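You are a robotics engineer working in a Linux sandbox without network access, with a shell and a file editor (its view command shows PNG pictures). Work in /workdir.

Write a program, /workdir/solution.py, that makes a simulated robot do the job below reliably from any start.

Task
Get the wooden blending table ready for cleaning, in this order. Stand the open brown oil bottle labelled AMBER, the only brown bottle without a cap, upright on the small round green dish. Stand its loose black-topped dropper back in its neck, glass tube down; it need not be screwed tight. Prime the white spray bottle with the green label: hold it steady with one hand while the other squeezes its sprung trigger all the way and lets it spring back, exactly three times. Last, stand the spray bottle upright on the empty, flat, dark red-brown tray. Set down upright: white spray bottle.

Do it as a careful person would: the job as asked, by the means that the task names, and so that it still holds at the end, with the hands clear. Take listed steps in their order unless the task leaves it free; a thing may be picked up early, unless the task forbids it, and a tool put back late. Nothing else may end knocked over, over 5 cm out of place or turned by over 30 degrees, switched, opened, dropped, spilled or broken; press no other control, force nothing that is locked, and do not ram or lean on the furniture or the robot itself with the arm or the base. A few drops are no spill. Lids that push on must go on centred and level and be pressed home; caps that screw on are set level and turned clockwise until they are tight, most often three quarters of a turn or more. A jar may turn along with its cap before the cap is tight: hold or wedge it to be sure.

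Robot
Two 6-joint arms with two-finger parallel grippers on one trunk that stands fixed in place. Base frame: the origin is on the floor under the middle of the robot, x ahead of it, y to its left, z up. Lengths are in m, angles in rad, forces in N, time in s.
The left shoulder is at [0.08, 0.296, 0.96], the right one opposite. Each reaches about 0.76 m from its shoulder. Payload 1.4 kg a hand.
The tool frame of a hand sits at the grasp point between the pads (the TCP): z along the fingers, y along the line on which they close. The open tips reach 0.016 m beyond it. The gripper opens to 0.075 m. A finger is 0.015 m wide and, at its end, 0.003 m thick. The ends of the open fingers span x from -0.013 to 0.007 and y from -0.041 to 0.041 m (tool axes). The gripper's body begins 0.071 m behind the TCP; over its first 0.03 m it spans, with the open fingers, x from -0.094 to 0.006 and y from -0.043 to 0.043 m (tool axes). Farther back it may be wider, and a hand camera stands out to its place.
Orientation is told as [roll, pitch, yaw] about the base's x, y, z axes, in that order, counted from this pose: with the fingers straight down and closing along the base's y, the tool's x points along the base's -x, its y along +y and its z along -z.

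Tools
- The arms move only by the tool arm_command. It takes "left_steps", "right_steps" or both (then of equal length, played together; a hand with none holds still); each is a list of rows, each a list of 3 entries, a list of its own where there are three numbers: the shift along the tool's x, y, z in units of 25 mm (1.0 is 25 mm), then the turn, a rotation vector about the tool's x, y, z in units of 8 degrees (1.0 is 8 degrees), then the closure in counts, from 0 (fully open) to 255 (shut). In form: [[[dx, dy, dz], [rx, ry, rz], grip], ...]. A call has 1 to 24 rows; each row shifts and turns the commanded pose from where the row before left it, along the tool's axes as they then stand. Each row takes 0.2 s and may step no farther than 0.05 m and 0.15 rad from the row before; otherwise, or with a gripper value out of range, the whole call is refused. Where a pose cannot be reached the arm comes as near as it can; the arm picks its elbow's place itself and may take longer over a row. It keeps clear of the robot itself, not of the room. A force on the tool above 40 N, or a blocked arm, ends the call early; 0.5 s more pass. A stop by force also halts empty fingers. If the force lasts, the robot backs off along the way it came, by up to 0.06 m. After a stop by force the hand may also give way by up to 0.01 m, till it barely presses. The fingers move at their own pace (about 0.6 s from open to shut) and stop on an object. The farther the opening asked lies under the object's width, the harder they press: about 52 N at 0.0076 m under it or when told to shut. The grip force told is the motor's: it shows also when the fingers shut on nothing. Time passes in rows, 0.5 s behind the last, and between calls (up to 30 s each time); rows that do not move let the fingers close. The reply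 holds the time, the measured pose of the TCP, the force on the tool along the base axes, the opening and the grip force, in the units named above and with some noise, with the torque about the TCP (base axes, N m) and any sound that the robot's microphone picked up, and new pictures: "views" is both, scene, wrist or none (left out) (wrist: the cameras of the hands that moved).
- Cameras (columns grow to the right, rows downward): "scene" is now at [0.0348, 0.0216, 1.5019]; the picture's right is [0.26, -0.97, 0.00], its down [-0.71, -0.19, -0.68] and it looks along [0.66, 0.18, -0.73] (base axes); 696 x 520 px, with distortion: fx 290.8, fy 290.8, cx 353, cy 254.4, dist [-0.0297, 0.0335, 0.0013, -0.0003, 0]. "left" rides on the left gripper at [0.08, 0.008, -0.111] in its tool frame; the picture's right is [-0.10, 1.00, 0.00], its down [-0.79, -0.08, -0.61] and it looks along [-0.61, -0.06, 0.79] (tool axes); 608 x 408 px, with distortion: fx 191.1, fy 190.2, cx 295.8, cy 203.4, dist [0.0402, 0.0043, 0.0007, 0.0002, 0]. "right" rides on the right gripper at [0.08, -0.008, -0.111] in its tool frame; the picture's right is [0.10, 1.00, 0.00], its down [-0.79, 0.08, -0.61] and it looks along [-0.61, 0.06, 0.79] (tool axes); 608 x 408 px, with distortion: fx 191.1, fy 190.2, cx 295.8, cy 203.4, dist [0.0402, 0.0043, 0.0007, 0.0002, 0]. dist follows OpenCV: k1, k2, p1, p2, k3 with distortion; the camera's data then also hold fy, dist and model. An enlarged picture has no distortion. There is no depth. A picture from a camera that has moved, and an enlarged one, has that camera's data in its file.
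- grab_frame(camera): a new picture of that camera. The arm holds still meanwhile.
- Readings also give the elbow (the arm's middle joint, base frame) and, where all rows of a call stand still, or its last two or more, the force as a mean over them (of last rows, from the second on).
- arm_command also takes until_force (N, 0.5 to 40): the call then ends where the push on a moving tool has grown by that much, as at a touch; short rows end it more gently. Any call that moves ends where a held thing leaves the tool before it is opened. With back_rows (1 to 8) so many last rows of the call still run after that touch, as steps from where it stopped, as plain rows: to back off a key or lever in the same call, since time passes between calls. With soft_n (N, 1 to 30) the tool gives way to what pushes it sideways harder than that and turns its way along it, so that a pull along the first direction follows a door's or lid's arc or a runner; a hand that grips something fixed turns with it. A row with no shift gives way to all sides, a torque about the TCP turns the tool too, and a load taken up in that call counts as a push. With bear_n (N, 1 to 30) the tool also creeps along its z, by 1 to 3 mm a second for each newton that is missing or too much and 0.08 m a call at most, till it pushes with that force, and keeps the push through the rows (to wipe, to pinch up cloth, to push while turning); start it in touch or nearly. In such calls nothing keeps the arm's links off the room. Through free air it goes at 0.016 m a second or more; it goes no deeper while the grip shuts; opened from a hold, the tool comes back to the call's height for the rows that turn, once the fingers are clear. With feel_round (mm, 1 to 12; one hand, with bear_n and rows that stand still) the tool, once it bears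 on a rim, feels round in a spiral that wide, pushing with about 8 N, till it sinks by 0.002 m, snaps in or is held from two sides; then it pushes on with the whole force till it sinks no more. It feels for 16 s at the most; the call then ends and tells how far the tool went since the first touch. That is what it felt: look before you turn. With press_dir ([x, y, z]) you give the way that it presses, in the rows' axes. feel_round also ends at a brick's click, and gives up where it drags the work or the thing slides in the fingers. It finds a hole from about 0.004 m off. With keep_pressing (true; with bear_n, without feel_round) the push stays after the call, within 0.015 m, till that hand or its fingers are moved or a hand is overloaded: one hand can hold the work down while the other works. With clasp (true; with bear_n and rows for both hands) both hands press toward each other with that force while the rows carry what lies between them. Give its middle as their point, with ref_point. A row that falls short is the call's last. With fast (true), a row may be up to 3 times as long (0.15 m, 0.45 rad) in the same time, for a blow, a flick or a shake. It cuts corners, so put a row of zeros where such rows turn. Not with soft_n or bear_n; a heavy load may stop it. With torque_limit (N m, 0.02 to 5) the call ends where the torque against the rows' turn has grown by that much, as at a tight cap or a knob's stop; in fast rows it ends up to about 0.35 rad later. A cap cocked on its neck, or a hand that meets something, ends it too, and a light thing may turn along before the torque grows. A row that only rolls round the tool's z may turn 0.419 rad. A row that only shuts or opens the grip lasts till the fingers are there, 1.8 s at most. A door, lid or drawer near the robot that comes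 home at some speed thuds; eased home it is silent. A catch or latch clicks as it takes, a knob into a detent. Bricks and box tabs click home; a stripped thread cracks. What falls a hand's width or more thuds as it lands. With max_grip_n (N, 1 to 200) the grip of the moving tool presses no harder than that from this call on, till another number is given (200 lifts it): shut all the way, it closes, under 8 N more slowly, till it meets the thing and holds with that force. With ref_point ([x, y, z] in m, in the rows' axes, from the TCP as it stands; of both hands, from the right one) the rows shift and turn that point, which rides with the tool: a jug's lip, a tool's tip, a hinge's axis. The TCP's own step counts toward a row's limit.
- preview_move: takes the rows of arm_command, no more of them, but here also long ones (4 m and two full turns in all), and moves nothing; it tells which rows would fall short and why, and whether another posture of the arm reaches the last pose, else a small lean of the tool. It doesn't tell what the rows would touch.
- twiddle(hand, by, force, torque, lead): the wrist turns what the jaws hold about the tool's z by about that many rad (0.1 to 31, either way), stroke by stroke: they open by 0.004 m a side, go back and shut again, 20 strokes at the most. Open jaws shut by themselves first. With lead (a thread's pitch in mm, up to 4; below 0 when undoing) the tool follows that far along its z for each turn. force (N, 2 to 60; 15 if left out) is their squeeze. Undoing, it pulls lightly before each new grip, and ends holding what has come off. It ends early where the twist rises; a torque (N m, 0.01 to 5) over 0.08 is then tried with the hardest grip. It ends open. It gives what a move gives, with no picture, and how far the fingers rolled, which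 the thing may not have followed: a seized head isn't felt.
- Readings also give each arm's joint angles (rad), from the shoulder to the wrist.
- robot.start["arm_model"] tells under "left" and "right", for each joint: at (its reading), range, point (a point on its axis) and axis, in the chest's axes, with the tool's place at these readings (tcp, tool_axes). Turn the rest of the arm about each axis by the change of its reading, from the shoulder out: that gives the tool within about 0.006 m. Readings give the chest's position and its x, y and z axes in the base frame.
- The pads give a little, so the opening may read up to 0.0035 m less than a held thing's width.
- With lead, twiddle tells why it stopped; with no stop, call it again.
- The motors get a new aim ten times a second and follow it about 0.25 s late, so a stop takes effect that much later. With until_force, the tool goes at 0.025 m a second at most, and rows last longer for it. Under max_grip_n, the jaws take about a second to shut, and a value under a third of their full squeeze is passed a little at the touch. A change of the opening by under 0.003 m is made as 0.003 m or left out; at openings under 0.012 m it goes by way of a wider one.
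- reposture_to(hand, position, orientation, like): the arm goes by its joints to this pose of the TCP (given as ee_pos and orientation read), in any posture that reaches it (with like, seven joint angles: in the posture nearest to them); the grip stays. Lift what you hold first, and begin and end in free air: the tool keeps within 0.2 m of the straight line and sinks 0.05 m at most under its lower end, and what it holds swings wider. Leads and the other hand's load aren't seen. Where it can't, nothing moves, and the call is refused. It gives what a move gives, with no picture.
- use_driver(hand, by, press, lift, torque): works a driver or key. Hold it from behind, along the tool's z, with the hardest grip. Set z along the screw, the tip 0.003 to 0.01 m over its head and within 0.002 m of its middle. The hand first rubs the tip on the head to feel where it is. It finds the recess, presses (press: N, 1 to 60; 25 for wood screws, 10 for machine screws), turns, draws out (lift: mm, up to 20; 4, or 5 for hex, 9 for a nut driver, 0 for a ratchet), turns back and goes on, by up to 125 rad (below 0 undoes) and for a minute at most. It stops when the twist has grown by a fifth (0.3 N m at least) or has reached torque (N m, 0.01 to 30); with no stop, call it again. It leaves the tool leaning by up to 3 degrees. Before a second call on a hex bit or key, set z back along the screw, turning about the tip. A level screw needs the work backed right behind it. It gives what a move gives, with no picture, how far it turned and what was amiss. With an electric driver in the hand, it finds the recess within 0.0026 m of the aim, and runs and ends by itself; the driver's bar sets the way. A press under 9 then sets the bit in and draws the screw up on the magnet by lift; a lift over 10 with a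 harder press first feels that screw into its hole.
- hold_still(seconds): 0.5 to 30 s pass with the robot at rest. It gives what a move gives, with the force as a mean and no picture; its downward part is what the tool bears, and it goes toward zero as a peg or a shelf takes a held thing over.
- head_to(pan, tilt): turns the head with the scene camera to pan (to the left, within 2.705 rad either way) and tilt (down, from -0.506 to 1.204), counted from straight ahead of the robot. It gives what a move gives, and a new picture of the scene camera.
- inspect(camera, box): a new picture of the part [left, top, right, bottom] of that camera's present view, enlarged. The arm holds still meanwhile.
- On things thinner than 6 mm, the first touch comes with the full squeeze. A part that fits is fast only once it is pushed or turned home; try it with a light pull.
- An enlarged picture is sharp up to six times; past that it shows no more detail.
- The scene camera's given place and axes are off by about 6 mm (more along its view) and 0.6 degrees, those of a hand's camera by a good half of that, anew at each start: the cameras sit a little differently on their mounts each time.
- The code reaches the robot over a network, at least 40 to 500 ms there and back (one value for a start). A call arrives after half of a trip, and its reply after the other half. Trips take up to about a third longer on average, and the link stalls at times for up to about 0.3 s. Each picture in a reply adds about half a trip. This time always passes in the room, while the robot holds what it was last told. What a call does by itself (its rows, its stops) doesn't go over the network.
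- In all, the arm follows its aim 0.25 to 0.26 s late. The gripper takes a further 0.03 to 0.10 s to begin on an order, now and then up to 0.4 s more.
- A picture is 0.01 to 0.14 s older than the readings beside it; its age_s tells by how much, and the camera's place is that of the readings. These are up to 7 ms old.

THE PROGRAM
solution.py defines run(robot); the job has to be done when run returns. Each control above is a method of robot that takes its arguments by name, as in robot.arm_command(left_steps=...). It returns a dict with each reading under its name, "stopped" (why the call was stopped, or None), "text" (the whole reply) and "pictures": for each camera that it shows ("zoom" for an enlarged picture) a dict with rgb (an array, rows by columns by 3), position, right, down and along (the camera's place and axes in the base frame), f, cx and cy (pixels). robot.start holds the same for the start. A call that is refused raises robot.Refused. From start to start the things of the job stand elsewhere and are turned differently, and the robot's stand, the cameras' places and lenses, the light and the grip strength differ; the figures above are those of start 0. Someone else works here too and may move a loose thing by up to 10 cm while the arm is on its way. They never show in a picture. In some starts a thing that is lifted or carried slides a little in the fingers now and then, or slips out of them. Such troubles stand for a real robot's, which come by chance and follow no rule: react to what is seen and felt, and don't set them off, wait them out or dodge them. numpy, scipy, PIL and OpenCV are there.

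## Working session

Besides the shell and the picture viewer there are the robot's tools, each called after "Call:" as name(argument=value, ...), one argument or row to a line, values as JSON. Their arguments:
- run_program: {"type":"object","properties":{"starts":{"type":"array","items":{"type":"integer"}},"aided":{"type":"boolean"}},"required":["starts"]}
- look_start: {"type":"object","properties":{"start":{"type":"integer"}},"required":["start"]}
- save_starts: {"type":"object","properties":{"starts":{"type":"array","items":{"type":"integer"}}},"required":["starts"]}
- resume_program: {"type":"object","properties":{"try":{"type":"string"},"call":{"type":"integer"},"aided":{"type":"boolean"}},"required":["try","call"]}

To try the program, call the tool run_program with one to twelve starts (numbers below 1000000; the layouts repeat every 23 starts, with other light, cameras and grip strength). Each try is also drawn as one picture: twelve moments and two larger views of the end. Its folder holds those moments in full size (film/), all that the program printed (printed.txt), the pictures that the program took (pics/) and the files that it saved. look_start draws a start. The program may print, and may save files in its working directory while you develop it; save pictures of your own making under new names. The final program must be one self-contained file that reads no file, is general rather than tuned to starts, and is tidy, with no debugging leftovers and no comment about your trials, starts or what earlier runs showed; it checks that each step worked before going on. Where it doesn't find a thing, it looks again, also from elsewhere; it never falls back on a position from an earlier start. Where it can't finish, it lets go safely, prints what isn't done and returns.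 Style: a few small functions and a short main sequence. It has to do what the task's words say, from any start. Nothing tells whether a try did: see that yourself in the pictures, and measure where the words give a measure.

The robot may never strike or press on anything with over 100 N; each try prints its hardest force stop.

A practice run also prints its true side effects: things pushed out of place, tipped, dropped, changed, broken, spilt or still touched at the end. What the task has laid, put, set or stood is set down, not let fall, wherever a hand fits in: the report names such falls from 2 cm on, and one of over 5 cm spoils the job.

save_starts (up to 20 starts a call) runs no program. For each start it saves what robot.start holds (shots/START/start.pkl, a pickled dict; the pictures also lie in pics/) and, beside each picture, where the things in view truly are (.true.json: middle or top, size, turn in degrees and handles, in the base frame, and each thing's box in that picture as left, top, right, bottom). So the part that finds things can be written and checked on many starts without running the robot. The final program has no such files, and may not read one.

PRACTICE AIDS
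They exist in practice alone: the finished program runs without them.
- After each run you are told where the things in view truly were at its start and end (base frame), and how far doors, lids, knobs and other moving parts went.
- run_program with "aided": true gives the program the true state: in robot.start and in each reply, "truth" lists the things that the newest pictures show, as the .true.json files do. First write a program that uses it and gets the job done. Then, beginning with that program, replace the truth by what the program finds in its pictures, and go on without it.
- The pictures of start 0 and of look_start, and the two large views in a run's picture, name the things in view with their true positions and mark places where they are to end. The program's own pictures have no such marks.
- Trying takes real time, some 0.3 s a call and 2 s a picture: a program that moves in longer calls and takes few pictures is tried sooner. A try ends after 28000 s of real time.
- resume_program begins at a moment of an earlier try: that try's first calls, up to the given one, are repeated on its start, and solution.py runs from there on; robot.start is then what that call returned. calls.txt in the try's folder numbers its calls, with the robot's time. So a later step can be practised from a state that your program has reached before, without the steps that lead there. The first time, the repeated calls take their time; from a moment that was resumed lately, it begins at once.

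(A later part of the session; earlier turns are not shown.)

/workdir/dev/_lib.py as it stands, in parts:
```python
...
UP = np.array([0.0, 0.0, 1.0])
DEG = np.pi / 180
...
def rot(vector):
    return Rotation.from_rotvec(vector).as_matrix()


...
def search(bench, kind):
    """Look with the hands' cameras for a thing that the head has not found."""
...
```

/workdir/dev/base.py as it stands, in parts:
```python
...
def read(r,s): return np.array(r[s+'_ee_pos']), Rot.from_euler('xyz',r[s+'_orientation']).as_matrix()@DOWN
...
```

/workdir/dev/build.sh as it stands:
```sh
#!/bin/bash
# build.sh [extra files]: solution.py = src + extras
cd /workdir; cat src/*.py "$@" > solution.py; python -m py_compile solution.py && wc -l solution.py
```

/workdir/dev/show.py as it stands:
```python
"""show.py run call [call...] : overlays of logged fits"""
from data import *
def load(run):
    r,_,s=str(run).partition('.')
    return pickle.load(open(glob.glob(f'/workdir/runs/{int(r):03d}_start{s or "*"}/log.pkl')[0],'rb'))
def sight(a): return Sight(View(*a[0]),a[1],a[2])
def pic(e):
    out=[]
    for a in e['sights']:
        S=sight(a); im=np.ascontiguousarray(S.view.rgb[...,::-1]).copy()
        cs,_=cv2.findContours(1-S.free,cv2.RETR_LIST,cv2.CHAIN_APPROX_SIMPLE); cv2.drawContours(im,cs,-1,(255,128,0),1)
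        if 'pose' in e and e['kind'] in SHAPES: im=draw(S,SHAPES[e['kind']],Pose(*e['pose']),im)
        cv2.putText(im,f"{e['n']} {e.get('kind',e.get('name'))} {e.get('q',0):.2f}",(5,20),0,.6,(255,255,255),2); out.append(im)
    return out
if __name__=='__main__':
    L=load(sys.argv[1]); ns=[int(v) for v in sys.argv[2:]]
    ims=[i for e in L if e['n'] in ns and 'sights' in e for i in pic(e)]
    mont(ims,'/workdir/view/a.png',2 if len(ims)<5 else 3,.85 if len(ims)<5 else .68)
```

```bash
cd /workdir/dev; cat > chk3.py <<'E'
from show import *
import glob,re
for d in sorted(glob.glob('../runs/04[467]_start*')):
    m=re.search(r'(\d+)_start(\d+)',d); tag=f'{int(m[1])}.{m[2]}'
    L=load(tag); T=[e['truth'] for e in L if e.get('truth')][-1]
    s,t,b,di=T['spray'][0],T['tray'][0],min(T['bottle'],key=lambda x:np.linalg.norm(np.array(x['centre'])-T['dish'][0]['centre'])),T['dish'][0]
    o=(np.array(s['centre'])-t['centre'])@rot(UP*t['yaw']*DEG)*1000
    txt=open(d+'/log.txt').read(); plans=re.findall(r'PLAN spray -> tray \w+ z([\d.]+)',txt)
    print(tag,'spray along/across',o[:2].round(),'yaw',round((s['yaw']-t['yaw']+90)%180-90),'grasp',plans,'| bottle off',round(np.linalg.norm((np.array(b['centre'])-di['centre'])[:2])*1000),'|',[x[:28] for x in re.findall(r'SETBACK (.*)',txt)])
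E
python chk3.py
```

```text
44.5000 spray along/across [10.  1.] yaw -1 grasp ['0.065'] | bottle off 11 | ['the bottle has been moved']
44.5001 spray along/across [-2.  3.] yaw 2 grasp ['0.065'] | bottle off 4 | []
44.5002 spray along/across [-5.  1.] yaw 0 grasp ['0.065'] | bottle off 5 | []
44.5003 spray along/across [ 1. -2.] yaw 1 grasp ['0.187'] | bottle off 12 | []
44.5004 spray along/across [-0.  4.] yaw -5 grasp ['0.187', '0.187'] | bottle off 10 | ['the left arm was stopped: st']
44.5005 spray along/across [-5.  1.] yaw 2 grasp ['0.065'] | bottle off 1 | []
44.5006 spray along/across [ 2. -2.] yaw -1 grasp ['0.065'] | bottle off 2 | []
44.5007 spray along/across [-1. -0.] yaw 0 grasp ['0.065'] | bottle off 8 | ['the bottle is not in front o', 'the bottle is not to be seen', 'the bottle is not in front o']
44.5008 spray along/across [4. 2.] yaw -4 grasp ['0.187'] | bottle off 0 | []
44.5009 spray along/across [-3. -2.] yaw 3 grasp ['0.187'] | bottle off 5 | []
44.5010 spray along/across [5. 4.] yaw -3 grasp ['0.187'] | bottle off 4 | []
44.5011 spray along/across [1. 0.] yaw -6 grasp ['0.187'] | bottle off 1 | []
46.5012 spray along/across [ 6. -4.] yaw -1 grasp ['0.187'] | bottle off 4 | []
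46.5013 spray along/across [ 1. -4.] yaw 0 grasp ['0.065'] | bottle off 4 | []
46.5014 spray along/across [3. 6.] yaw -5 grasp ['0.187'] | bottle off 6 | []
46.5015 spray along/across [-10.   5.] yaw 1 grasp ['0.065'] | bottle off 11 | ['the left arm was stopped: st', 'the left hand has lost its h']
46.5016 spray along/across [-1.  5.] yaw 2 grasp ['0.187'] | bottle off 6 | ['the left arm was stopped: st', 'the left hand has lost its h', 'the left arm was stopped: st', 'the left hand has lost its h']
46.5017 spray along/across [-2.  1.] yaw -1 grasp ['0.187'] | bottle off 5 | []
46.5018 spray along/across [-6. -3.] yaw 4 grasp ['0.065'] | bottle off 7 | ['the left hand did not get to']
46.5019 spray along/across [ 8. -5.] yaw 8 grasp ['0.187'] | bottle off 8 | ['the tube missed the neck']
46.5020 spray along/across [ 6. -9.] yaw 2 grasp ['0.065'] | bottle off 2 | []
46.5021 spray along/across [-3. -4.] yaw 1 grasp ['0.065', '0.065', '0.065'] | bottle off 1 | ['the right hand has lost its ', 'the right hand has lost its ']
46.5022 spray along/across [0. 1.] yaw -2 grasp ['0.187'] | bottle off 10 | ['the dish has been moved']
46.5026 spray along/across [-2. -4.] yaw 1 grasp ['0.187'] | bottle off 4 | []
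47.5003 spray along/across [-3.  1.] yaw -1 grasp ['0.187'] | bottle off 10 | []
47.5012 spray along/across [  8. -16.] yaw -2 grasp ['0.187'] | bottle off 13 | ['the left hand has lost its h']
47.5022 spray along/across [4. 4.] yaw -3 grasp ['0.187'] | bottle off 6 | []
47.5026 spray along/across [-0. -4.] yaw 0 grasp ['0.187'] | bottle off 7 | []
```

```bash
cd /workdir && dev/build.sh && grep -c "DEV HOOK" solution.py; cp solution.py dev/sol_048.py; md5sum solution.py; df -h /workdir | tail -1
```

```text
1587 solution.py
0
2649f3f541589f94a75a1d2933258db4  solution.py
/dev/vda        252G   31G   51G  38% /
```

Call:
run_program(
  starts=[7000,7001,7002,7003,7004,7005,7006,7007,7008,7009,7010,7011],
)

```text
start 7000: the program ran to its end; ended at 433 s after 411 calls; force stops 0; side effects: none; picture: runs/048_start7000/film.png
truly, at the start (base frame, m): dropper bottle middle [0.694, -0.048, 0.977], turned -124.0 degrees; card dish middle [0.503, 0.049, 0.935], turned 104.0 degrees; dropper cap middle [0.57, 0.2, 0.985], turned -90.0 degrees; trigger bottle of glass cleaner middle [0.482, -0.095, 1.065], turned 168.0 degrees; card tray middle [0.497, -0.347, 0.936], turned 113.0 degrees; dropper bottle middle [0.677, 0.401, 0.977], turned -126.0 degrees; dropper cap middle [0.677, 0.401, 1.004], turned -126.0 degrees; dropper bottle middle [0.681, 0.455, 0.977], turned 167.0 degrees; dropper bottle middle [0.718, 0.259, 0.977], turned 72.0 degrees; dropper cap middle [0.681, 0.455, 1.004], turned 167.0 degrees; dropper bottle middle [0.718, 0.206, 0.977], turned -133.0 degrees; dropper cap middle [0.718, 0.259, 1.004], turned 72.0 degrees; dropper bottle middle [0.712, 0.157, 0.977], turned -43.0 degrees; dropper cap middle [0.718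, 0.206, 1.004], turned -133.0 degrees
truly, at the end (base frame, m): dropper bottle middle [0.501, 0.039, 0.981], turned -115.0 degrees; card dish middle [0.503, 0.049, 0.935], turned 104.0 degrees; dropper cap middle [0.501, 0.039, 1.01], turned -164.0 degrees; trigger bottle of glass cleaner middle [0.496, -0.346, 1.071], turned 113.0 degrees; spray bottle trigger middle [0.51, -0.38, 1.161], turned to -0.0 degrees (shut 0.0, open 20.0); card tray middle [0.497, -0.347, 0.936], turned 113.0 degrees
truly, parts that move: spray bottle trigger turns from 0 (shut) to 20 (open) degrees: -0 at the start, -0 to 20 on the way, -0 at the end
the right arm was stopped: stopped in row 6 (right hand): the held thing left the tool; the commanded pose is now the measured one
Done.

start 7001: the program ran to its end; ended at 371 s after 334 calls; force stops 0; side effects: none; picture: runs/048_start7001/film.png
truly, at the start (base frame, m): dropper bottle middle [0.673, 0.177, 0.977], turned -136.0 degrees; card dish middle [0.418, 0.333, 0.935], turned -137.0 degrees; dropper cap middle [0.52, 0.4, 0.985], turned -90.0 degrees; trigger bottle of glass cleaner middle [0.466, 0.123, 1.065], turned 32.0 degrees; spray bottle trigger middle [0.435, 0.103, 1.155], turned to -0.0 degrees (shut 0.0, open 20.0); card tray middle [0.554, -0.151, 0.936], turned -171.0 degrees; dropper cap middle [0.662, 0.357, 1.004], turned -43.0 degrees; dropper bottle middle [0.662, 0.357, 0.977], turned -43.0 degrees; dropper cap middle [0.668, 0.406, 1.004], turned -133.0 degrees; dropper bottle middle [0.668, 0.406, 0.977], turned -133.0 degrees; dropper cap middle [0.668, 0.459, 1.004], turned 72.0 degrees; dropper bottle middle [0.668, 0.459, 0.977], turned 72.0 degrees; dropper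 cap middle [0.627, 0.601, 1.004], turned -126.0 degrees; dropper bottle middle [0.627, 0.601, 0.977], turned -126.0 degrees
truly, at the end (base frame, m): dropper bottle middle [0.423, 0.334, 0.981], turned -135.0 degrees; card dish middle [0.418, 0.333, 0.935], turned -137.0 degrees; dropper cap middle [0.423, 0.334, 1.01], turned -100.0 degrees; trigger bottle of glass cleaner middle [0.548, -0.152, 1.071], turned 8.0 degrees; spray bottle trigger middle [0.512, -0.158, 1.161], turned to -0.0 degrees (shut 0.0, open 20.0); card tray middle [0.554, -0.151, 0.936], turned -171.0 degrees
truly, parts that move: spray bottle trigger turns from 0 (shut) to 20 (open) degrees: -0 at the start, -0 to 20 on the way, -0 at the end; balance power switch turns from -10 (shut) to 10 (open) degrees: -10 at the start, -10 to -10 on the way, -10 at the end
Done.

start 7002: the program ran to its end; ended at 300 s after 269 calls; force stops 0; side effects: none; picture: runs/048_start7002/film.png
truly, at the start (base frame, m): dropper bottle middle [0.636, 0.187, 0.977], turned -33.0 degrees; card dish middle [0.431, 0.185, 0.935], turned -167.0 degrees; dropper cap middle [0.57, 0.3, 0.985], turned -90.0 degrees; trigger bottle of glass cleaner middle [0.433, 0.012, 1.065], turned 35.0 degrees; spray bottle trigger middle [0.403, -0.009, 1.155], turned to -0.0 degrees (shut 0.0, open 20.0); card tray middle [0.609, -0.127, 0.936], turned 57.0 degrees; dropper bottle middle [0.677, 0.501, 0.977], turned -126.0 degrees; dropper cap middle [0.677, 0.501, 1.004], turned -126.0 degrees; dropper bottle middle [0.718, 0.359, 0.977], turned 72.0 degrees; dropper bottle middle [0.681, 0.555, 0.977], turned 167.0 degrees; dropper bottle middle [0.718, 0.306, 0.977], turned -133.0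 degrees; dropper bottle middle [0.712, 0.257, 0.977], turned -43.0 degrees; blotter stand middle [0.74, -0.25, 0.95], turned -90.0 degrees; dropper cap middle [0.718, 0.359, 1.004], turned 72.0 degrees
truly, at the end (base frame, m): dropper bottle middle [0.432, 0.182, 0.981], turned -63.0 degrees; card dish middle [0.431, 0.185, 0.935], turned -167.0 degrees; dropper cap middle [0.432, 0.182, 1.01], turned -146.0 degrees; trigger bottle of glass cleaner middle [0.608, -0.127, 1.071], turned 59.0 degrees; spray bottle trigger middle [0.589, -0.158, 1.161], turned to -0.0 degrees (shut 0.0, open 20.0); card tray middle [0.609, -0.127, 0.936], turned 57.0 degrees
truly, parts that move: spray bottle trigger turns from 0 (shut) to 20 (open) degrees: -0 at the start, -0 to 20 on the way, -0 at the end
Done.

start 7003: the program ran to its end; ended at 318 s after 334 calls; force stops 0; side effects: none; picture: runs/048_start7003/film.png
truly, at the start (base frame, m): dropper bottle middle [0.644, 0.179, 0.977], turned -80.0 degrees; card dish middle [0.455, 0.234, 0.935], turned -131.0 degrees; dropper cap middle [0.57, 0.3, 0.985], turned -90.0 degrees; trigger bottle of glass cleaner middle [0.562, 0.023, 1.065], turned 103.0 degrees; spray bottle trigger middle [0.57, -0.013, 1.155], turned to -0.0 degrees (shut 0.0, open 20.0); card tray middle [0.473, -0.235, 0.936], turned 3.0 degrees; dropper bottle middle [0.712, 0.257, 0.977], turned -43.0 degrees; dropper bottle middle [0.718, 0.306, 0.977], turned -133.0 degrees; dropper bottle middle [0.718, 0.359, 0.977], turned 72.0 degrees; dropper bottle middle [0.677, 0.501, 0.977], turned -126.0 degrees; dropper cap middle [0.712, 0.257, 1.004], turned -43.0 degrees; dropper cap middle [0.718, 0.306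, 1.004], turned -133.0 degrees; dropper cap middle [0.718, 0.359, 1.004], turned 72.0 degrees; dropper cap middle [0.677, 0.501, 1.004], turned -126.0 degrees
truly, at the end (base frame, m): dropper bottle middle [0.462, 0.232, 0.981], turned -90.0 degrees; card dish middle [0.455, 0.234, 0.935], turned -131.0 degrees; dropper cap middle [0.462, 0.232, 1.01], turned -108.0 degrees; trigger bottle of glass cleaner middle [0.466, -0.237, 1.071], turned 2.0 degrees; spray bottle trigger middle [0.43, -0.238, 1.161], turned to -0.0 degrees (shut 0.0, open 20.0); card tray middle [0.473, -0.235, 0.936], turned 3.0 degrees
truly, parts that move: spray bottle trigger turns from 0 (shut) to 20 (open) degrees: -0 at the start, -0 to 20 on the way, -0 at the end
Done.

start 7004: the program ran to its end; ended at 257 s after 263 calls; force stops 0; side effects: none; picture: runs/048_start7004/film.png
truly, at the start (base frame, m): dropper bottle middle [0.707, 0.025, 0.977], turned 87.0 degrees; card dish middle [0.426, 0.075, 0.935], turned 79.0 degrees; dropper cap middle [0.57, 0.2, 0.985], turned -90.0 degrees; trigger bottle of glass cleaner middle [0.483, -0.069, 1.065], turned -105.0 degrees; spray bottle trigger middle [0.492, -0.033, 1.155], turned to -0.0 degrees (shut 0.0, open 20.0); card tray middle [0.529, -0.234, 0.936], turned -84.0 degrees; dropper bottle middle [0.677, 0.401, 0.977], turned -126.0 degrees; dropper cap middle [0.677, 0.401, 1.004], turned -126.0 degrees; dropper bottle middle [0.681, 0.455, 0.977], turned 167.0 degrees; dropper bottle middle [0.718, 0.259, 0.977], turned 72.0 degrees; dropper cap middle [0.681, 0.455, 1.004], turned 167.0 degrees; dropper bottle middle [0.718, 0.206, 0.977], turned -133.0 degrees; dropper cap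 middle [0.718, 0.259, 1.004], turned 72.0 degrees; dropper bottle middle [0.712, 0.157, 0.977], turned -43.0 degrees; dropper cap middle [0.718, 0.206, 1.004], turned -133.0 degrees; blotter stand middle [0.74, -0.35, 0.95], turned -90.0 degrees
truly, at the end (base frame, m): dropper bottle middle [0.429, 0.071, 0.981], turned 81.0 degrees; card dish middle [0.426, 0.075, 0.935], turned 79.0 degrees; dropper cap middle [0.429, 0.071, 1.01], turned -144.0 degrees; trigger bottle of glass cleaner middle [0.528, -0.232, 1.071], turned -84.0 degrees; spray bottle trigger middle [0.525, -0.195, 1.161], turned to -0.0 degrees (shut 0.0, open 20.0); card tray middle [0.529, -0.234, 0.936], turned -84.0 degrees
truly, parts that move: spray bottle trigger turns from 0 (shut) to 20 (open) degrees: -0 at the start, -0 to 20 on the way, -0 at the end
Done.

start 7005: the program ran to its end; ended at 348 s after 361 calls; force stops 0; side effects: none; picture: runs/048_start7005/film.png
truly, at the start (base frame, m): dropper bottle middle [0.641, 0.285, 0.977], turned -26.0 degrees; card dish middle [0.481, 0.383, 0.935], turned -32.0 degrees; trigger bottle of glass cleaner middle [0.33, 0.244, 1.065], turned 44.0 degrees; spray bottle trigger middle [0.304, 0.219, 1.155], turned to -0.0 degrees (shut 0.0, open 20.0); card tray middle [0.505, 0.034, 0.936], turned 112.0 degrees; dropper cap middle [0.612, 0.457, 1.004], turned -43.0 degrees; dropper bottle middle [0.612, 0.457, 0.977], turned -43.0 degrees; dropper cap middle [0.618, 0.506, 1.004], turned -133.0 degrees; dropper bottle middle [0.618, 0.506, 0.977], turned -133.0 degrees; dropper cap middle [0.618, 0.559, 1.004], turned 72.0 degrees; dropper bottle middle [0.618, 0.559, 0.977], turned 72.0 degrees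; dropper bottle middle [0.716, 0.4, 0.994], turned 146.0 degrees; dropper bottle middle [0.716, 0.349, 0.994], turned -145.0 degrees; dropper bottle middle [0.713, 0.457, 0.994], turned 170.0 degrees; dropper cap middle [0.577, 0.701, 1.004], turned -126.0 degrees; dropper bottle middle [0.577, 0.701, 0.977], turned -126.0 degrees
truly, at the end (base frame, m): dropper bottle middle [0.487, 0.38, 0.981], turned -25.0 degrees; card dish middle [0.481, 0.383, 0.935], turned -32.0 degrees; dropper cap middle [0.487, 0.38, 1.01], turned -110.0 degrees; trigger bottle of glass cleaner middle [0.507, 0.032, 1.071], turned 107.0 degrees; spray bottle trigger middle [0.518, -0.003, 1.161], turned to -0.0 degrees (shut 0.0, open 20.0); card tray middle [0.505, 0.034, 0.936], turned 112.0 degrees; dropper cap middle [0.612, 0.457, 1.004], turned -43.0 degrees; dropper cap middle [0.618, 0.506, 1.004], turned -133.0 degrees; dropper bottle middle [0.612, 0.457, 0.977], turned -43.0 degrees; dropper cap middle [0.618, 0.559, 1.004], turned 72.0 degrees; dropper bottle middle [0.618, 0.506, 0.977], turned -133.0 degrees; dropper bottle middle [0.618, 0.559, 0.977], turned 72.0 degrees
truly, parts that move: spray bottle trigger turns from 0 (shut) to 20 (open) degrees: -0 at the start, -0 to 20 on the way, -0 at the end
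the fingers did not get the spray
Done.

start 7006: the program ran to its end; ended at 825 s after 676 calls; force stops 0; side effects: spray is still touched; spray trigger is still touched; picture: runs/048_start7006/film.png
truly, at the start (base frame, m): dropper bottle middle [0.679, 0.155, 0.977], turned 9.0 degrees; card dish middle [0.5, 0.196, 0.935], turned -73.0 degrees; dropper cap middle [0.57, 0.3, 0.985], turned -90.0 degrees; trigger bottle of glass cleaner middle [0.522, 0.052, 1.065], turned -63.0 degrees; spray bottle trigger middle [0.505, 0.085, 1.155], turned to -0.0 degrees (shut 0.0, open 20.0); card tray middle [0.468, -0.155, 0.936], turned -30.0 degrees; dropper bottle middle [0.712, 0.257, 0.977], turned -43.0 degrees; dropper bottle middle [0.718, 0.306, 0.977], turned -133.0 degrees; dropper bottle middle [0.718, 0.359, 0.977], turned 72.0 degrees; dropper bottle middle [0.677, 0.501, 0.977], turned -126.0 degrees; dropper cap middle [0.712, 0.257, 1.004], turned -43.0 degrees; dropper cap middle [0.718, 0.306, 1.004], turned -133.0 degrees; dropper cap middle [0.718, 0.359, 1.004], turned 72.0 degrees; blotter stand middle [0.74, -0.25, 0.95], turned -90.0 degrees; dropper cap middle [0.677, 0.501, 1.004], turned -126.0 degrees
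truly, at the end (base frame, m): dropper bottle middle [0.505, 0.188, 0.981], turned 15.0 degrees; card dish middle [0.5, 0.196, 0.935], turned -73.0 degrees; dropper cap middle [0.505, 0.188, 1.01], turned -84.0 degrees; trigger bottle of glass cleaner middle [0.246, 0.391, 1.193], turned 27.0 degrees; card tray middle [0.468, -0.155, 0.936], turned -30.0 degrees
truly, parts that move: spray bottle trigger turns from 0 (shut) to 20 (open) degrees: -0 at the start, -0 to 20 on the way, -0 at the end
the left hand has lost its hold
the left hand has lost its hold
the spray is not to be seen
the spray is not to be seen
the spray is not to be seen
the spray is not to be seen
the spray is not to be seen
the spray is not to be seen
the spray is not to be seen
the spray is not to be seen
the spray is not to be seen
the spray is not to be seen
Not done: stand the spray bottle on the tray

start 7007: the program ran to its end; ended at 343 s after 352 calls; force stops 0; side effects: none; picture: runs/048_start7007/film.png
truly, at the start (base frame, m): dropper bottle middle [0.607, 0.165, 0.977], turned 3.0 degrees; card dish middle [0.428, 0.142, 0.935], turned -5.0 degrees; dropper cap middle [0.57, 0.3, 0.985], turned -90.0 degrees; trigger bottle of glass cleaner middle [0.467, 0.032, 1.065], turned -170.0 degrees; card tray middle [0.534, -0.218, 0.936], turned -158.0 degrees; dropper bottle middle [0.712, 0.257, 0.977], turned -43.0 degrees; dropper bottle middle [0.718, 0.306, 0.977], turned -133.0 degrees; dropper cap middle [0.712, 0.257, 1.004], turned -43.0 degrees; dropper bottle middle [0.718, 0.359, 0.977], turned 72.0 degrees; blotter stand middle [0.74, -0.25, 0.95], turned -90.0 degrees; dropper cap middle [0.718, 0.306, 1.004], turned -133.0 degrees
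truly, at the end (base frame, m): dropper bottle middle [0.421, 0.152, 0.981], turned -8.0 degrees; card dish middle [0.428, 0.142, 0.935], turned -5.0 degrees; dropper cap middle [0.421, 0.152, 1.01], turned -142.0 degrees; trigger bottle of glass cleaner middle [0.529, -0.213, 1.071], turned -158.0 degrees; spray bottle trigger middle [0.563, -0.2, 1.161], turned to -0.0 degrees (shut 0.0, open 20.0); card tray middle [0.534, -0.218, 0.936], turned -158.0 degrees
truly, parts that move: spray bottle trigger turns from 0 (shut) to 20 (open) degrees: -0 at the start, -0 to 20 on the way, -0 at the end
the left arm was stopped: stopped in row 5 (left hand): the held thing left the tool; the commanded pose is now the measured one
the right hand has lost its hold
Done.

start 7008: the program ran to its end; ended at 262 s after 283 calls; force stops 0; side effects: none; picture: runs/048_start7008/film.png
truly, at the start (base frame, m): dropper bottle middle [0.623, 0.106, 0.977], turned 15.0 degrees; card dish middle [0.464, 0.067, 0.935], turned -125.0 degrees; dropper cap middle [0.57, 0.2, 0.985], turned -90.0 degrees; trigger bottle of glass cleaner middle [0.544, -0.059, 1.065], turned -167.0 degrees; spray bottle trigger middle [0.58, -0.051, 1.155], turned to -0.0 degrees (shut 0.0, open 20.0); card tray middle [0.467, -0.224, 0.936], turned -5.0 degrees; dropper bottle middle [0.677, 0.401, 0.977], turned -126.0 degrees; dropper cap middle [0.677, 0.401, 1.004], turned -126.0 degrees; dropper bottle middle [0.681, 0.455, 0.977], turned 167.0 degrees; dropper bottle middle [0.718, 0.259, 0.977], turned 72.0 degrees; dropper cap middle [0.681, 0.455, 1.004], turned 167.0 degrees; dropper bottle middle [0.718, 0.206, 0.977], turned -133.0 degrees; dropper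 cap middle [0.718, 0.259, 1.004], turned 72.0 degrees; dropper bottle middle [0.712, 0.157, 0.977], turned -43.0 degrees; dropper cap middle [0.718, 0.206, 1.004], turned -133.0 degrees
truly, at the end (base frame, m): dropper bottle middle [0.465, 0.067, 0.981], turned -35.0 degrees; card dish middle [0.464, 0.067, 0.935], turned -126.0 degrees; dropper cap middle [0.465, 0.067, 1.01], turned -138.0 degrees; trigger bottle of glass cleaner middle [0.468, -0.225, 1.071], turned 174.0 degrees; spray bottle trigger middle [0.505, -0.228, 1.161], turned to -0.0 degrees (shut 0.0, open 20.0); card tray middle [0.467, -0.224, 0.936], turned -5.0 degrees
truly, parts that move: spray bottle trigger turns from 0 (shut) to 20 (open) degrees: -0 at the start, -0 to 20 on the way, -0 at the end
Done.

start 7009: the program ran to its end; ended at 394 s after 417 calls; force stops 0; side effects: none; picture: runs/048_start7009/film.png
truly, at the start (base frame, m): dropper bottle middle [0.651, -0.124, 0.977], turned -169.0 degrees; card dish middle [0.434, -0.123, 0.935], turned -30.0 degrees; dropper cap middle [0.57, 0.1, 0.985], turned -90.0 degrees; trigger bottle of glass cleaner middle [0.559, -0.191, 1.065], turned 77.0 degrees; spray bottle trigger middle [0.551, -0.227, 1.155], turned to -0.0 degrees (shut 0.0, open 20.0); card tray middle [0.542, -0.374, 0.936], turned 129.0 degrees; dropper bottle middle [0.677, 0.301, 0.977], turned -126.0 degrees; dropper bottle middle [0.681, 0.355, 0.977], turned 167.0 degrees; dropper cap middle [0.677, 0.301, 1.004], turned -126.0 degrees; dropper cap middle [0.681, 0.355, 1.004], turned 167.0 degrees; dropper bottle middle [0.725, 0.395, 0.977], turned -73.0 degrees; dropper bottle middle [0.718, 0.159, 0.977],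 turned 72.0 degrees; dropper cap middle [0.725, 0.395, 1.004], turned -73.0 degrees
truly, at the end (base frame, m): dropper bottle middle [0.431, -0.113, 0.981], turned -168.0 degrees; card dish middle [0.434, -0.123, 0.935], turned -30.0 degrees; dropper cap middle [0.431, -0.113, 1.01], turned 168.0 degrees; trigger bottle of glass cleaner middle [0.538, -0.373, 1.071], turned 130.0 degrees; spray bottle trigger middle [0.561, -0.401, 1.161], turned to -0.0 degrees (shut 0.0, open 20.0); card tray middle [0.542, -0.374, 0.936], turned 129.0 degrees
truly, parts that move: spray bottle trigger turns from 0 (shut) to 20 (open) degrees: -0 at the start, -0 to 20 on the way, -0 at the end
the tube missed the neck
Done.

start 7010: the program ran to its end; ended at 324 s after 336 calls; force stops 0; side effects: none; picture: runs/048_start7010/film.png
truly, at the start (base frame, m): dropper bottle middle [0.662, 0.207, 0.977], turned 51.0 degrees; card dish middle [0.443, 0.225, 0.935], turned 56.0 degrees; dropper cap middle [0.52, 0.35, 0.985], turned -90.0 degrees; trigger bottle of glass cleaner middle [0.502, 0.099, 1.065], turned -169.0 degrees; card tray middle [0.447, -0.078, 0.936], turned -121.0 degrees; dropper cap middle [0.662, 0.307, 1.004], turned -43.0 degrees; dropper bottle middle [0.662, 0.307, 0.977], turned -43.0 degrees; dropper cap middle [0.668, 0.356, 1.004], turned -133.0 degrees; dropper bottle middle [0.668, 0.356, 0.977], turned -133.0 degrees; dropper cap middle [0.668, 0.409, 1.004], turned 72.0 degrees; dropper bottle middle [0.668, 0.409, 0.977], turned 72.0 degrees; dropper cap middle [0.627, 0.551, 1.004], turned -126.0 degrees; dropper bottle middle [0.627, 0.551, 0.977], turned -126.0 degrees; dropper cap middle [0.723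, 0.448, 1.004], turned 142.0 degrees; dropper bottle middle [0.723, 0.448, 0.977], turned 142.0 degrees; dropper cap middle [0.631, 0.605, 1.004], turned 167.0 degrees
truly, at the end (base frame, m): dropper bottle middle [0.455, 0.227, 0.981], turned 62.0 degrees; card dish middle [0.443, 0.225, 0.935], turned 56.0 degrees; dropper cap middle [0.455, 0.227, 1.01], turned -60.0 degrees; trigger bottle of glass cleaner middle [0.446, -0.078, 1.071], turned -117.0 degrees; spray bottle trigger middle [0.463, -0.046, 1.161], turned to -0.0 degrees (shut 0.0, open 20.0); card tray middle [0.447, -0.078, 0.936], turned -121.0 degrees; dropper cap middle [0.627, 0.551, 1.004], turned -126.0 degrees
truly, parts that move: spray bottle trigger turns from 0 (shut) to 20 (open) degrees: -0 at the start, -0 to 20 on the way, -0 at the end
Done.

start 7011: the program ran to its end; ended at 262 s after 270 calls; force stops 0; side effects: none; picture: runs/048_start7011/film.png
truly, at the start (base frame, m): dropper bottle middle [0.698, 0.139, 0.977], turned -122.0 degrees; card dish middle [0.584, 0.16, 0.935], turned -59.0 degrees; dropper cap middle [0.57, 0.3, 0.985], turned -90.0 degrees; trigger bottle of glass cleaner middle [0.438, -0.004, 1.065], turned 149.0 degrees; spray bottle trigger middle [0.47, -0.023, 1.155], turned to -0.0 degrees (shut 0.0, open 20.0); card tray middle [0.561, -0.224, 0.936], turned 135.0 degrees; dropper bottle middle [0.712, 0.257, 0.977], turned -43.0 degrees; dropper bottle middle [0.718, 0.306, 0.977], turned -133.0 degrees; dropper bottle middle [0.718, 0.359, 0.977], turned 72.0 degrees; dropper bottle middle [0.677, 0.501, 0.977], turned -126.0 degrees; dropper cap middle [0.712, 0.257, 1.004], turned -43.0 degrees;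 dropper cap middle [0.718, 0.306, 1.004], turned -133.0 degrees; dropper cap middle [0.718, 0.359, 1.004], turned 72.0 degrees; blotter stand middle [0.74, -0.25, 0.95], turned -90.0 degrees; dropper cap middle [0.677, 0.501, 1.004], turned -126.0 degrees
truly, at the end (base frame, m): dropper bottle middle [0.585, 0.168, 0.981], turned -131.0 degrees; card dish middle [0.584, 0.16, 0.935], turned -59.0 degrees; dropper cap middle [0.585, 0.168, 1.01], turned -150.0 degrees; trigger bottle of glass cleaner middle [0.554, -0.221, 1.071], turned 133.0 degrees; spray bottle trigger middle [0.579, -0.248, 1.161], turned to -0.0 degrees (shut 0.0, open 20.0); card tray middle [0.561, -0.224, 0.936], turned 135.0 degrees
truly, parts that move: spray bottle trigger turns from 0 (shut) to 20 (open) degrees: -0 at the start, -0 to 20 on the way, -0 at the end
Done.
```

```bash
cd /workdir; ls runs/048_start7006 runs/048_start7006/film; ls runs/048_start7006/pics | grep png | sed -n '100,330p' | tr '\n' ' ' | cut -c1-2500; sed -n '270,275p' runs/048_start7006/calls.txt | cut -c1-300
```

```text
runs/048_start7006:
calls.txt
film
film.png
pics
printed.txt
solution.py

runs/048_start7006/film:
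00_0s.png
01_43s.png
02_87s.png
03_140s.png
04_216s.png
05_311s.png
06_403s.png
07_503s.png
08_600s.png
09_685s.png
10_774s.png
11_825s.png
249_zoom.png 251_left.png 252_zoom.png 266_zoom.png 267_right.png 268_zoom.png 270_right.png 271_zoom.png 290_scene.png 291_zoom.png 292_zoom.png 293_zoom.png 294_zoom.png 295_zoom.png 298_zoom.png 299_left.png 300_zoom.png 302_left.png 303_zoom.png 324_left.png 325_zoom.png 337_scene.png 338_zoom.png 339_zoom.png 340_zoom.png 341_zoom.png 342_zoom.png 345_zoom.png 346_left.png 347_zoom.png 349_left.png 350_zoom.png 368_left.png 369_zoom.png 381_scene.png 382_zoom.png 383_zoom.png 384_zoom.png 385_zoom.png 386_zoom.png 387_zoom.png 388_zoom.png 389_zoom.png 390_zoom.png 392_left.png 395_left.png 399_right.png 402_right.png 403_zoom.png 404_zoom.png 406_scene.png 407_zoom.png 408_zoom.png 409_zoom.png 410_zoom.png 411_zoom.png 412_zoom.png 413_zoom.png 414_zoom.png 415_zoom.png 417_left.png 420_left.png 421_zoom.png 422_zoom.png 423_zoom.png 427_right.png 428_zoom.png 429_zoom.png 430_zoom.png 431_zoom.png 432_zoom.png 435_right.png 436_zoom.png 437_zoom.png 439_scene.png 440_zoom.png 441_zoom.png 442_zoom.png 443_zoom.png 444_zoom.png 445_zoom.png 446_zoom.png 447_zoom.png 448_zoom.png 450_left.png 453_left.png 454_zoom.png 455_zoom.png 456_zoom.png 460_right.png 461_zoom.png 462_zoom.png 463_zoom.png 464_zoom.png 465_zoom.png 468_right.png 469_zoom.png 470_zoom.png 471_zoom.png 472_zoom.png 474_scene.png 475_zoom.png 476_zoom.png 477_zoom.png 478_zoom.png 479_zoom.png 480_zoom.png 481_zoom.png 482_zoom.png 483_zoom.png 485_left.png 488_left.png 489_zoom.png 490_zoom.png 491_zoom.png 492_zoom.png 493_zoom.png 497_right.png 498_zoom.png 499_zoom.png 500_zoom.png 501_zoom.png 502_zoom.png 505_right.png 506_zoom.png 507_zoom.png 508_zoom.png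 510_scene.png 511_zoom.png 512_zoom.png 513_zoom.png 514_zoom.png 515_zoom.png 516_zoom.png 517_zoom.png 518_zoom.png 519_zoom.png 521_left.png 524_left.png 525_zoom.png 526_zoom.png 527_zoom.png 530_right.png 531_zoom.png 532_zoom.png 533_zoom.png 534_zoom.png 535_zoom.png 539_right.png 540_zoom.png 541_zoom.png 542_zoom.png 544_scene.png 545_zoom.png 546_zoom.png 547_zoom.png 548_zoom.png 549_zoom.png 550_zoom.png 551_zoom.png 552_zoom.png 553_zoom.png 555_left.png 558_left.png 559_zoom.png 560_zoom.png 561_zoom.png 562_zoom.png 565_right.png 566_zoom.png 567_zoom.png 568_zoom.png 569_zoom.png 570_zoom.png 574_right.png 575_zoom.png 576_zoom.png 578_scene.png 579_zoom.png 580_zoom.png 581_zoom.png 582_zoom.png 583_zoom.png 584_zoom.png 585_zoom.png 586_zoom.png 587_zoom.png 589_left.png 592_left.png 593_zoom.png 594_zoo
270 306.6 s inspect
271 309.2 s arm_command
272 310.2 s arm_command
273 311.2 s arm_command
274 313.0 s arm_command
275 313.9 s arm_command
```

View /workdir/runs/048_start7006/film.png

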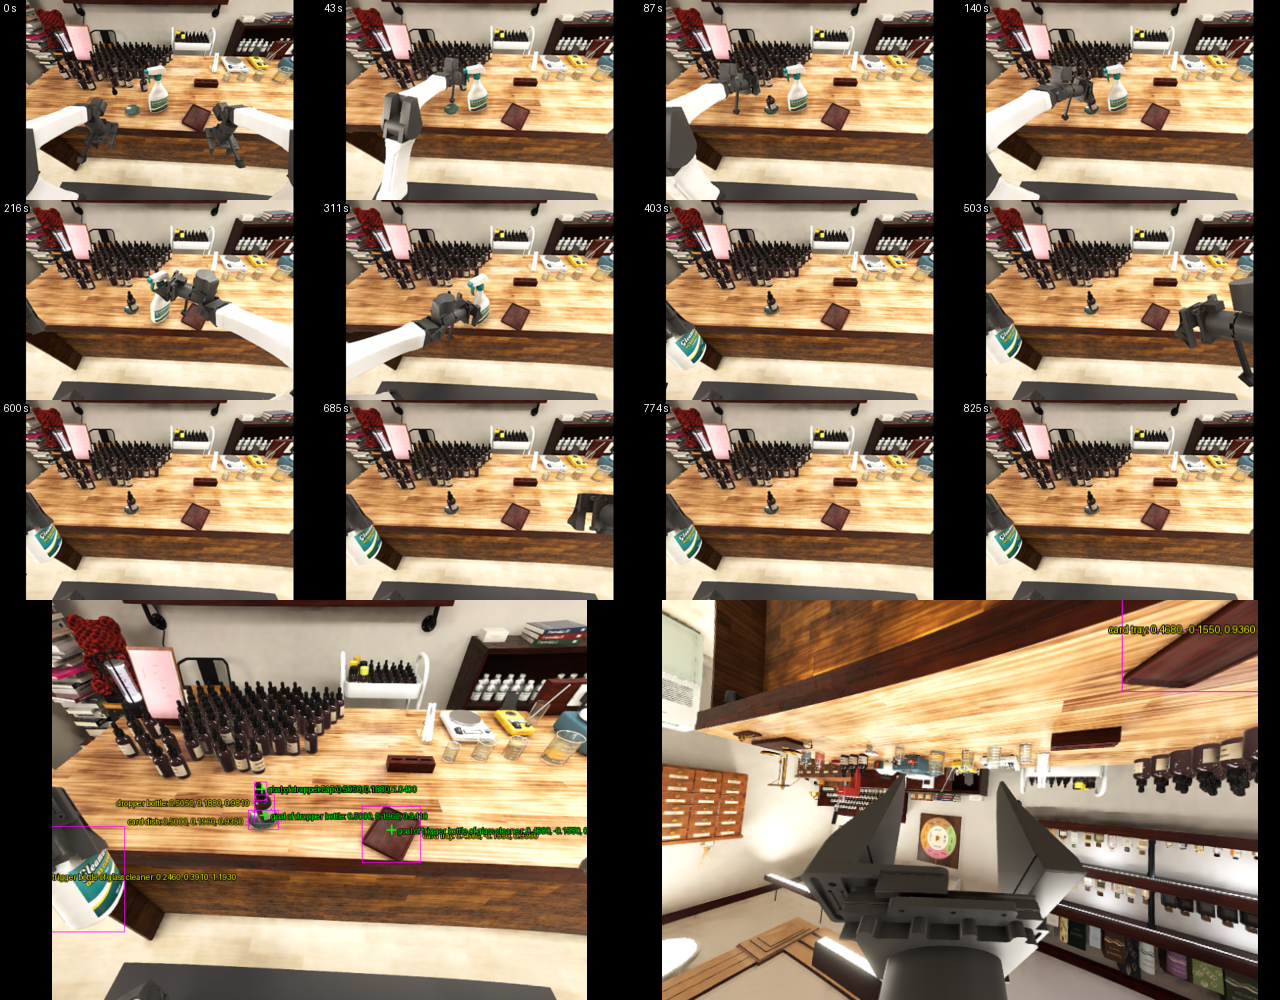

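```bash
cd /workdir; P=runs/048_start7006/pics; cat dev/mont.py; python dev/mont.py view/a.png 3 0.68 $P/302_left.png $P/324_left.png $P/325_zoom.png $P/337_scene.png $P/349_left.png $P/368_left.png $P/369_zoom.png $P/381_scene.png $P/392_left.png; sed -n '303,382p' runs/048_start7006/calls.txt | awk '{printf "%s:%s:%s ", $1,$2,substr($4,1,4)}'
```

```text
import sys,cv2,numpy as np
def mont(files,out,cols=2,scale=1.0,crop=None):
    ims=[]
    for f in files:
        im=cv2.imread(f) if isinstance(f,str) else f
        if crop: im=im[crop[1]:crop[3],crop[0]:crop[2]]
        im=cv2.resize(im,None,fx=scale,fy=scale,interpolation=cv2.INTER_CUBIC if scale>1 else cv2.INTER_AREA)
        ims.append(im)
    h=max(i.shape[0] for i in ims); w=max(i.shape[1] for i in ims)
    rows=(len(ims)+cols-1)//cols
    M=np.zeros((rows*h,cols*w,3),np.uint8)
    for k,i in enumerate(ims):
        M[k//cols*h:k//cols*h+i.shape[0],k%cols*w:k%cols*w+i.shape[1]]=i
    cv2.imwrite(out,M)
if __name__=='__main__':
    mont(sys.argv[4:],sys.argv[1],int(sys.argv[2]),float(sys.argv[3]))
303:351.7:insp 304:352.1:insp 305:352.5:insp 306:352.9:insp 307:354.6:arm_ 308:358.3:arm_ 309:358.5:insp 310:359.1:grab 311:359.4:insp 312:361.1:arm_ 313:361.3:grab 314:361.8:insp 315:364.4:arm_ 316:365.4:arm_ 317:367.1:arm_ 318:368.8:arm_ 319:369.9:arm_ 320:371.1:arm_ 321:372.2:arm_ 322:373.4:arm_ 323:374.5:arm_ 324:375.7:arm_ 325:376.8:arm_ 326:377.7:arm_ 327:379.1:arm_ 328:380.1:arm_ 329:381.0:arm_ 330:382.2:arm_ 331:382.4:grab 332:382.8:insp 333:386.2:arm_ 334:387.6:arm_ 335:388.9:arm_ 336:390.3:arm_ 337:391.6:arm_ 338:392.7:arm_ 339:394.1:arm_ 340:395.0:arm_ 341:398.0:arm_ 342:401.7:arm_ 343:403.0:head 344:403.4:insp 345:404.2:insp 346:405.1:insp 347:405.9:insp 348:406.8:insp 349:407.7:insp 350:408.1:insp 351:408.5:insp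 352:408.9:insp 353:412.6:arm_ 354:412.9:grab 355:416.4:arm_ 356:418.8:arm_ 357:419.1:grab 358:421.5:arm_ 359:424.6:arm_ 360:424.8:grab 361:428.2:arm_ 362:430.1:arm_ 363:430.4:grab 364:430.9:insp 365:431.8:insp 366:434.5:arm_ 367:435.8:head 368:436.2:insp 369:437.2:insp 370:438.2:insp 371:439.1:insp 372:440.1:insp 373:441.2:insp 374:441.5:insp 375:442.0:insp 376:442.4:insp 377:446.1:arm_ 378:446.4:grab 379:450.2:arm_ 380:452.5:arm_ 381:452.8:grab 382:453.2:insp 
```

View /workdir/view/a.png

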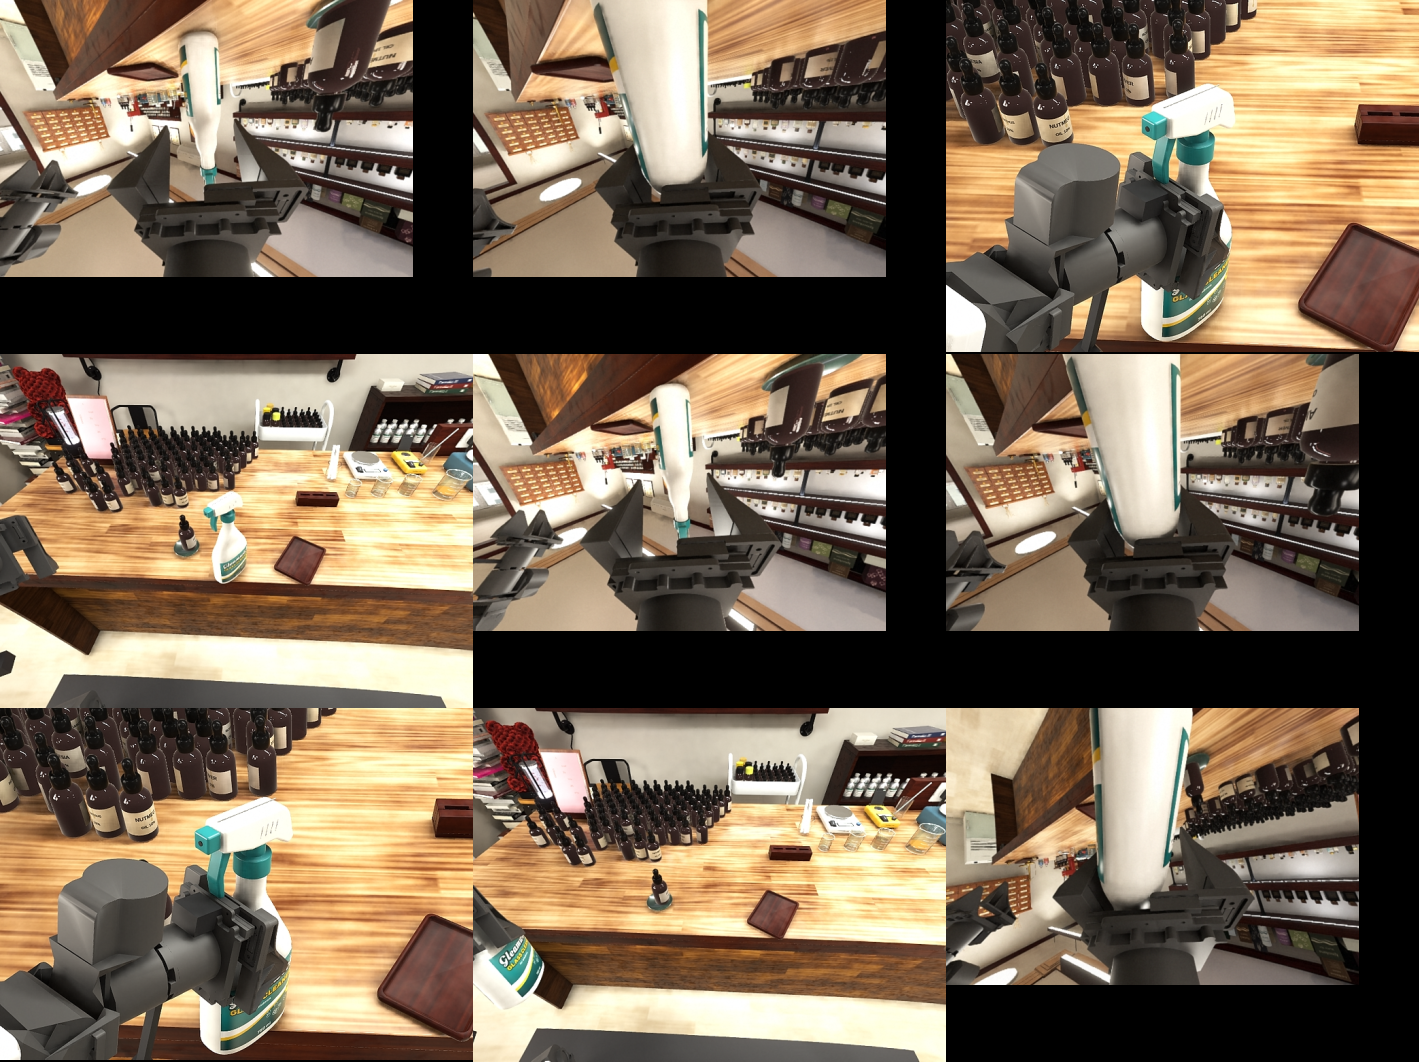

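```bash
cd /workdir
cat > dev/probe.py <<'E'
import numpy as np
def run(robot):
    s=robot.start
    print({k:s[k] for k in ('left_ee_pos','left_orientation','left_width','left_force','left_torque') if k in s})
    r=robot.grab_frame(camera='scene')
    print([(t['name'][:14],t['centre'],t.get('tilt'),t.get('yaw'),t.get('now')) for t in r['truth'] if 'trigger' in t['name']])
    robot.inspect(camera='scene',box=[250,190,410,310])
    robot.grab_frame(camera='right')
    robot.inspect(camera='right',box=[0,0,608,408])
E
cp dev/probe.py solution.py; cat dev/res.py dev/rel.py
```

```text
# resume support: take the finished steps from the truth
_binit = Bench.__init__
def _b(self, robot):
    robot.start = dict(robot.start, pictures={s: robot.grab_frame(camera=s)['pictures'][s] for s in ('left', 'right')})
    _binit(self, robot)
    robot.grab_frame(camera='scene')
    self.handled |= {'bottle'}
    d = np.array(TRUTH['dish'][0]['centre']); b = true_of('bottle', d); c = true_of('dropper', d)
    if np.linalg.norm((b['centre'] - d)[:2]) < .02:
        self.things['bottle'] = Pose(np.array(b['centre']) - .0465 * UP, np.eye(3)); self.handled |= {'dropper'}
        if np.linalg.norm((c['centre'] - d)[:2]) < .02:
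            self.things['dropper'] = shifted(self.things['bottle'], .02 * UP); self.seated = c['tilt'] < 4
Bench.__init__ = _b
def leave_start(arm): pass


def run(robot):
    global SPY
    SPY = robot = Spy(robot)
    pics = {s: robot.grab_frame(camera=s)['pictures'][s] for s in ('left', 'right')}
    robot.start = dict(robot.start, pictures=pics)
    Camera.find_mount = lambda *a: None
    b = Bench(robot); arm = b.arms[0]
    arm.shift = np.array([-4.7, 3.9, -3.3]) / 1000; arm.turn = rot(np.array([-.6, 1.2, 1.7]) * DEG)
    arm.grasp, arm.grip, b.things['spray'] = BODY[0], SHUT, standing([.43, 0], -31 * DEG)
    load = Load(b, arm, 'spray', BODY[0])
    arm.command = Pose(np.array([0.43587791434487194, -0.0103046277730061, 1.127649099403068]), rot([0.3812643879472884, 1.6213411414687413, -0.48732678026605686]))
    _send = Arm.send
    def send(self, rows, **k):
        _send(self, rows, **k); robot.grab_frame(camera='scene'); t = TRUTH['spray'][0]
        print(stance_of(self.pose)[:3], round(stance_of(self.pose)[4] / DEG), self.lead.p * 1000, self.width, t['centre'], t['tilt'], t['yaw'])
    Arm.send = send
    load.release(); let_go(b, arm)
```

Call:
resume_program(
  try="048_start7006",
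  call=337,
  aided=true,
)

```text
start 7006: the program ran to its end; ended at 393 s after 4 calls; force stops 0; side effects: spray is still touched; picture: runs/049_start7006/film.png
truly, at the start (base frame, m): dropper bottle middle [0.679, 0.155, 0.977], turned 9.0 degrees; card dish middle [0.5, 0.196, 0.935], turned -73.0 degrees; dropper cap middle [0.57, 0.3, 0.985], turned -90.0 degrees; trigger bottle of glass cleaner middle [0.522, 0.052, 1.065], turned -63.0 degrees; spray bottle trigger middle [0.505, 0.085, 1.155], turned to -0.0 degrees (shut 0.0, open 20.0); card tray middle [0.468, -0.155, 0.936], turned -30.0 degrees; dropper bottle middle [0.712, 0.257, 0.977], turned -43.0 degrees; dropper bottle middle [0.718, 0.306, 0.977], turned -133.0 degrees; dropper bottle middle [0.718, 0.359, 0.977], turned 72.0 degrees; dropper bottle middle [0.677, 0.501, 0.977], turned -126.0 degrees; dropper cap middle [0.712, 0.257, 1.004], turned -43.0 degrees; dropper cap middle [0.718, 0.306, 1.004], turned -133.0 degrees; dropper cap middle [0.718, 0.359, 1.004], turned 72.0 degrees; blotter stand middle [0.74, -0.25, 0.95], turned -90.0 degrees; dropper cap middle [0.677, 0.501, 1.004], turned -126.0 degrees
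truly, at the end (base frame, m): dropper bottle middle [0.505, 0.188, 0.981], turned 15.0 degrees; card dish middle [0.5, 0.196, 0.935], turned -73.0 degrees; dropper cap middle [0.505, 0.188, 1.01], turned -84.0 degrees; trigger bottle of glass cleaner middle [0.386, 0.077, 1.066], turned -40.0 degrees; spray bottle trigger middle [0.355, 0.103, 1.154], turned to -0.0 degrees (shut 0.0, open 20.0); card tray middle [0.468, -0.155, 0.936], turned -30.0 degrees; dropper cap middle [0.712, 0.257, 1.004], turned -43.0 degrees; dropper bottle middle [0.712, 0.257, 0.977], turned -43.0 degrees; dropper cap middle [0.718, 0.306, 1.004], turned -133.0 degrees; dropper bottle middle [0.718, 0.306, 0.977], turned -133.0 degrees; dropper bottle middle [0.816, 0.149, 0.994], turned -145.0 degrees; dropper cap middle [0.83, 0.087, 1.004], turned 162.0 degrees; dropper cap middle [0.718, 0.359, 1.004], turned 72.0 degrees; dropper bottle middle [0.83, 0.087, 0.977], turned 162.0 degrees; dropper bottle middle [0.718, 0.359, 0.977], turned 72.0 degrees; dropper bottle middle [0.816, 0.2, 0.994], turned 146.0 degrees
truly, parts that move: spray bottle trigger turns from 0 (shut) to 20 (open) degrees: -0 at the start, -0 to 20 on the way, -0 at the end
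{'left_ee_pos': [0.4168, 0.0707, 1.0036], 'left_orientation': [-0.007, -1.337, -0.674], 'left_width': 0.0547, 'left_force': [-1.8, -1.8, -0.1], 'left_torque': [0.16, 0.04, 0.07]}
[('trigger bottle', [0.386, 0.077, 1.066], 2, -40.0, None), ('spray bottle t', [0.355, 0.103, 1.154], None, None, -0.0)]
```

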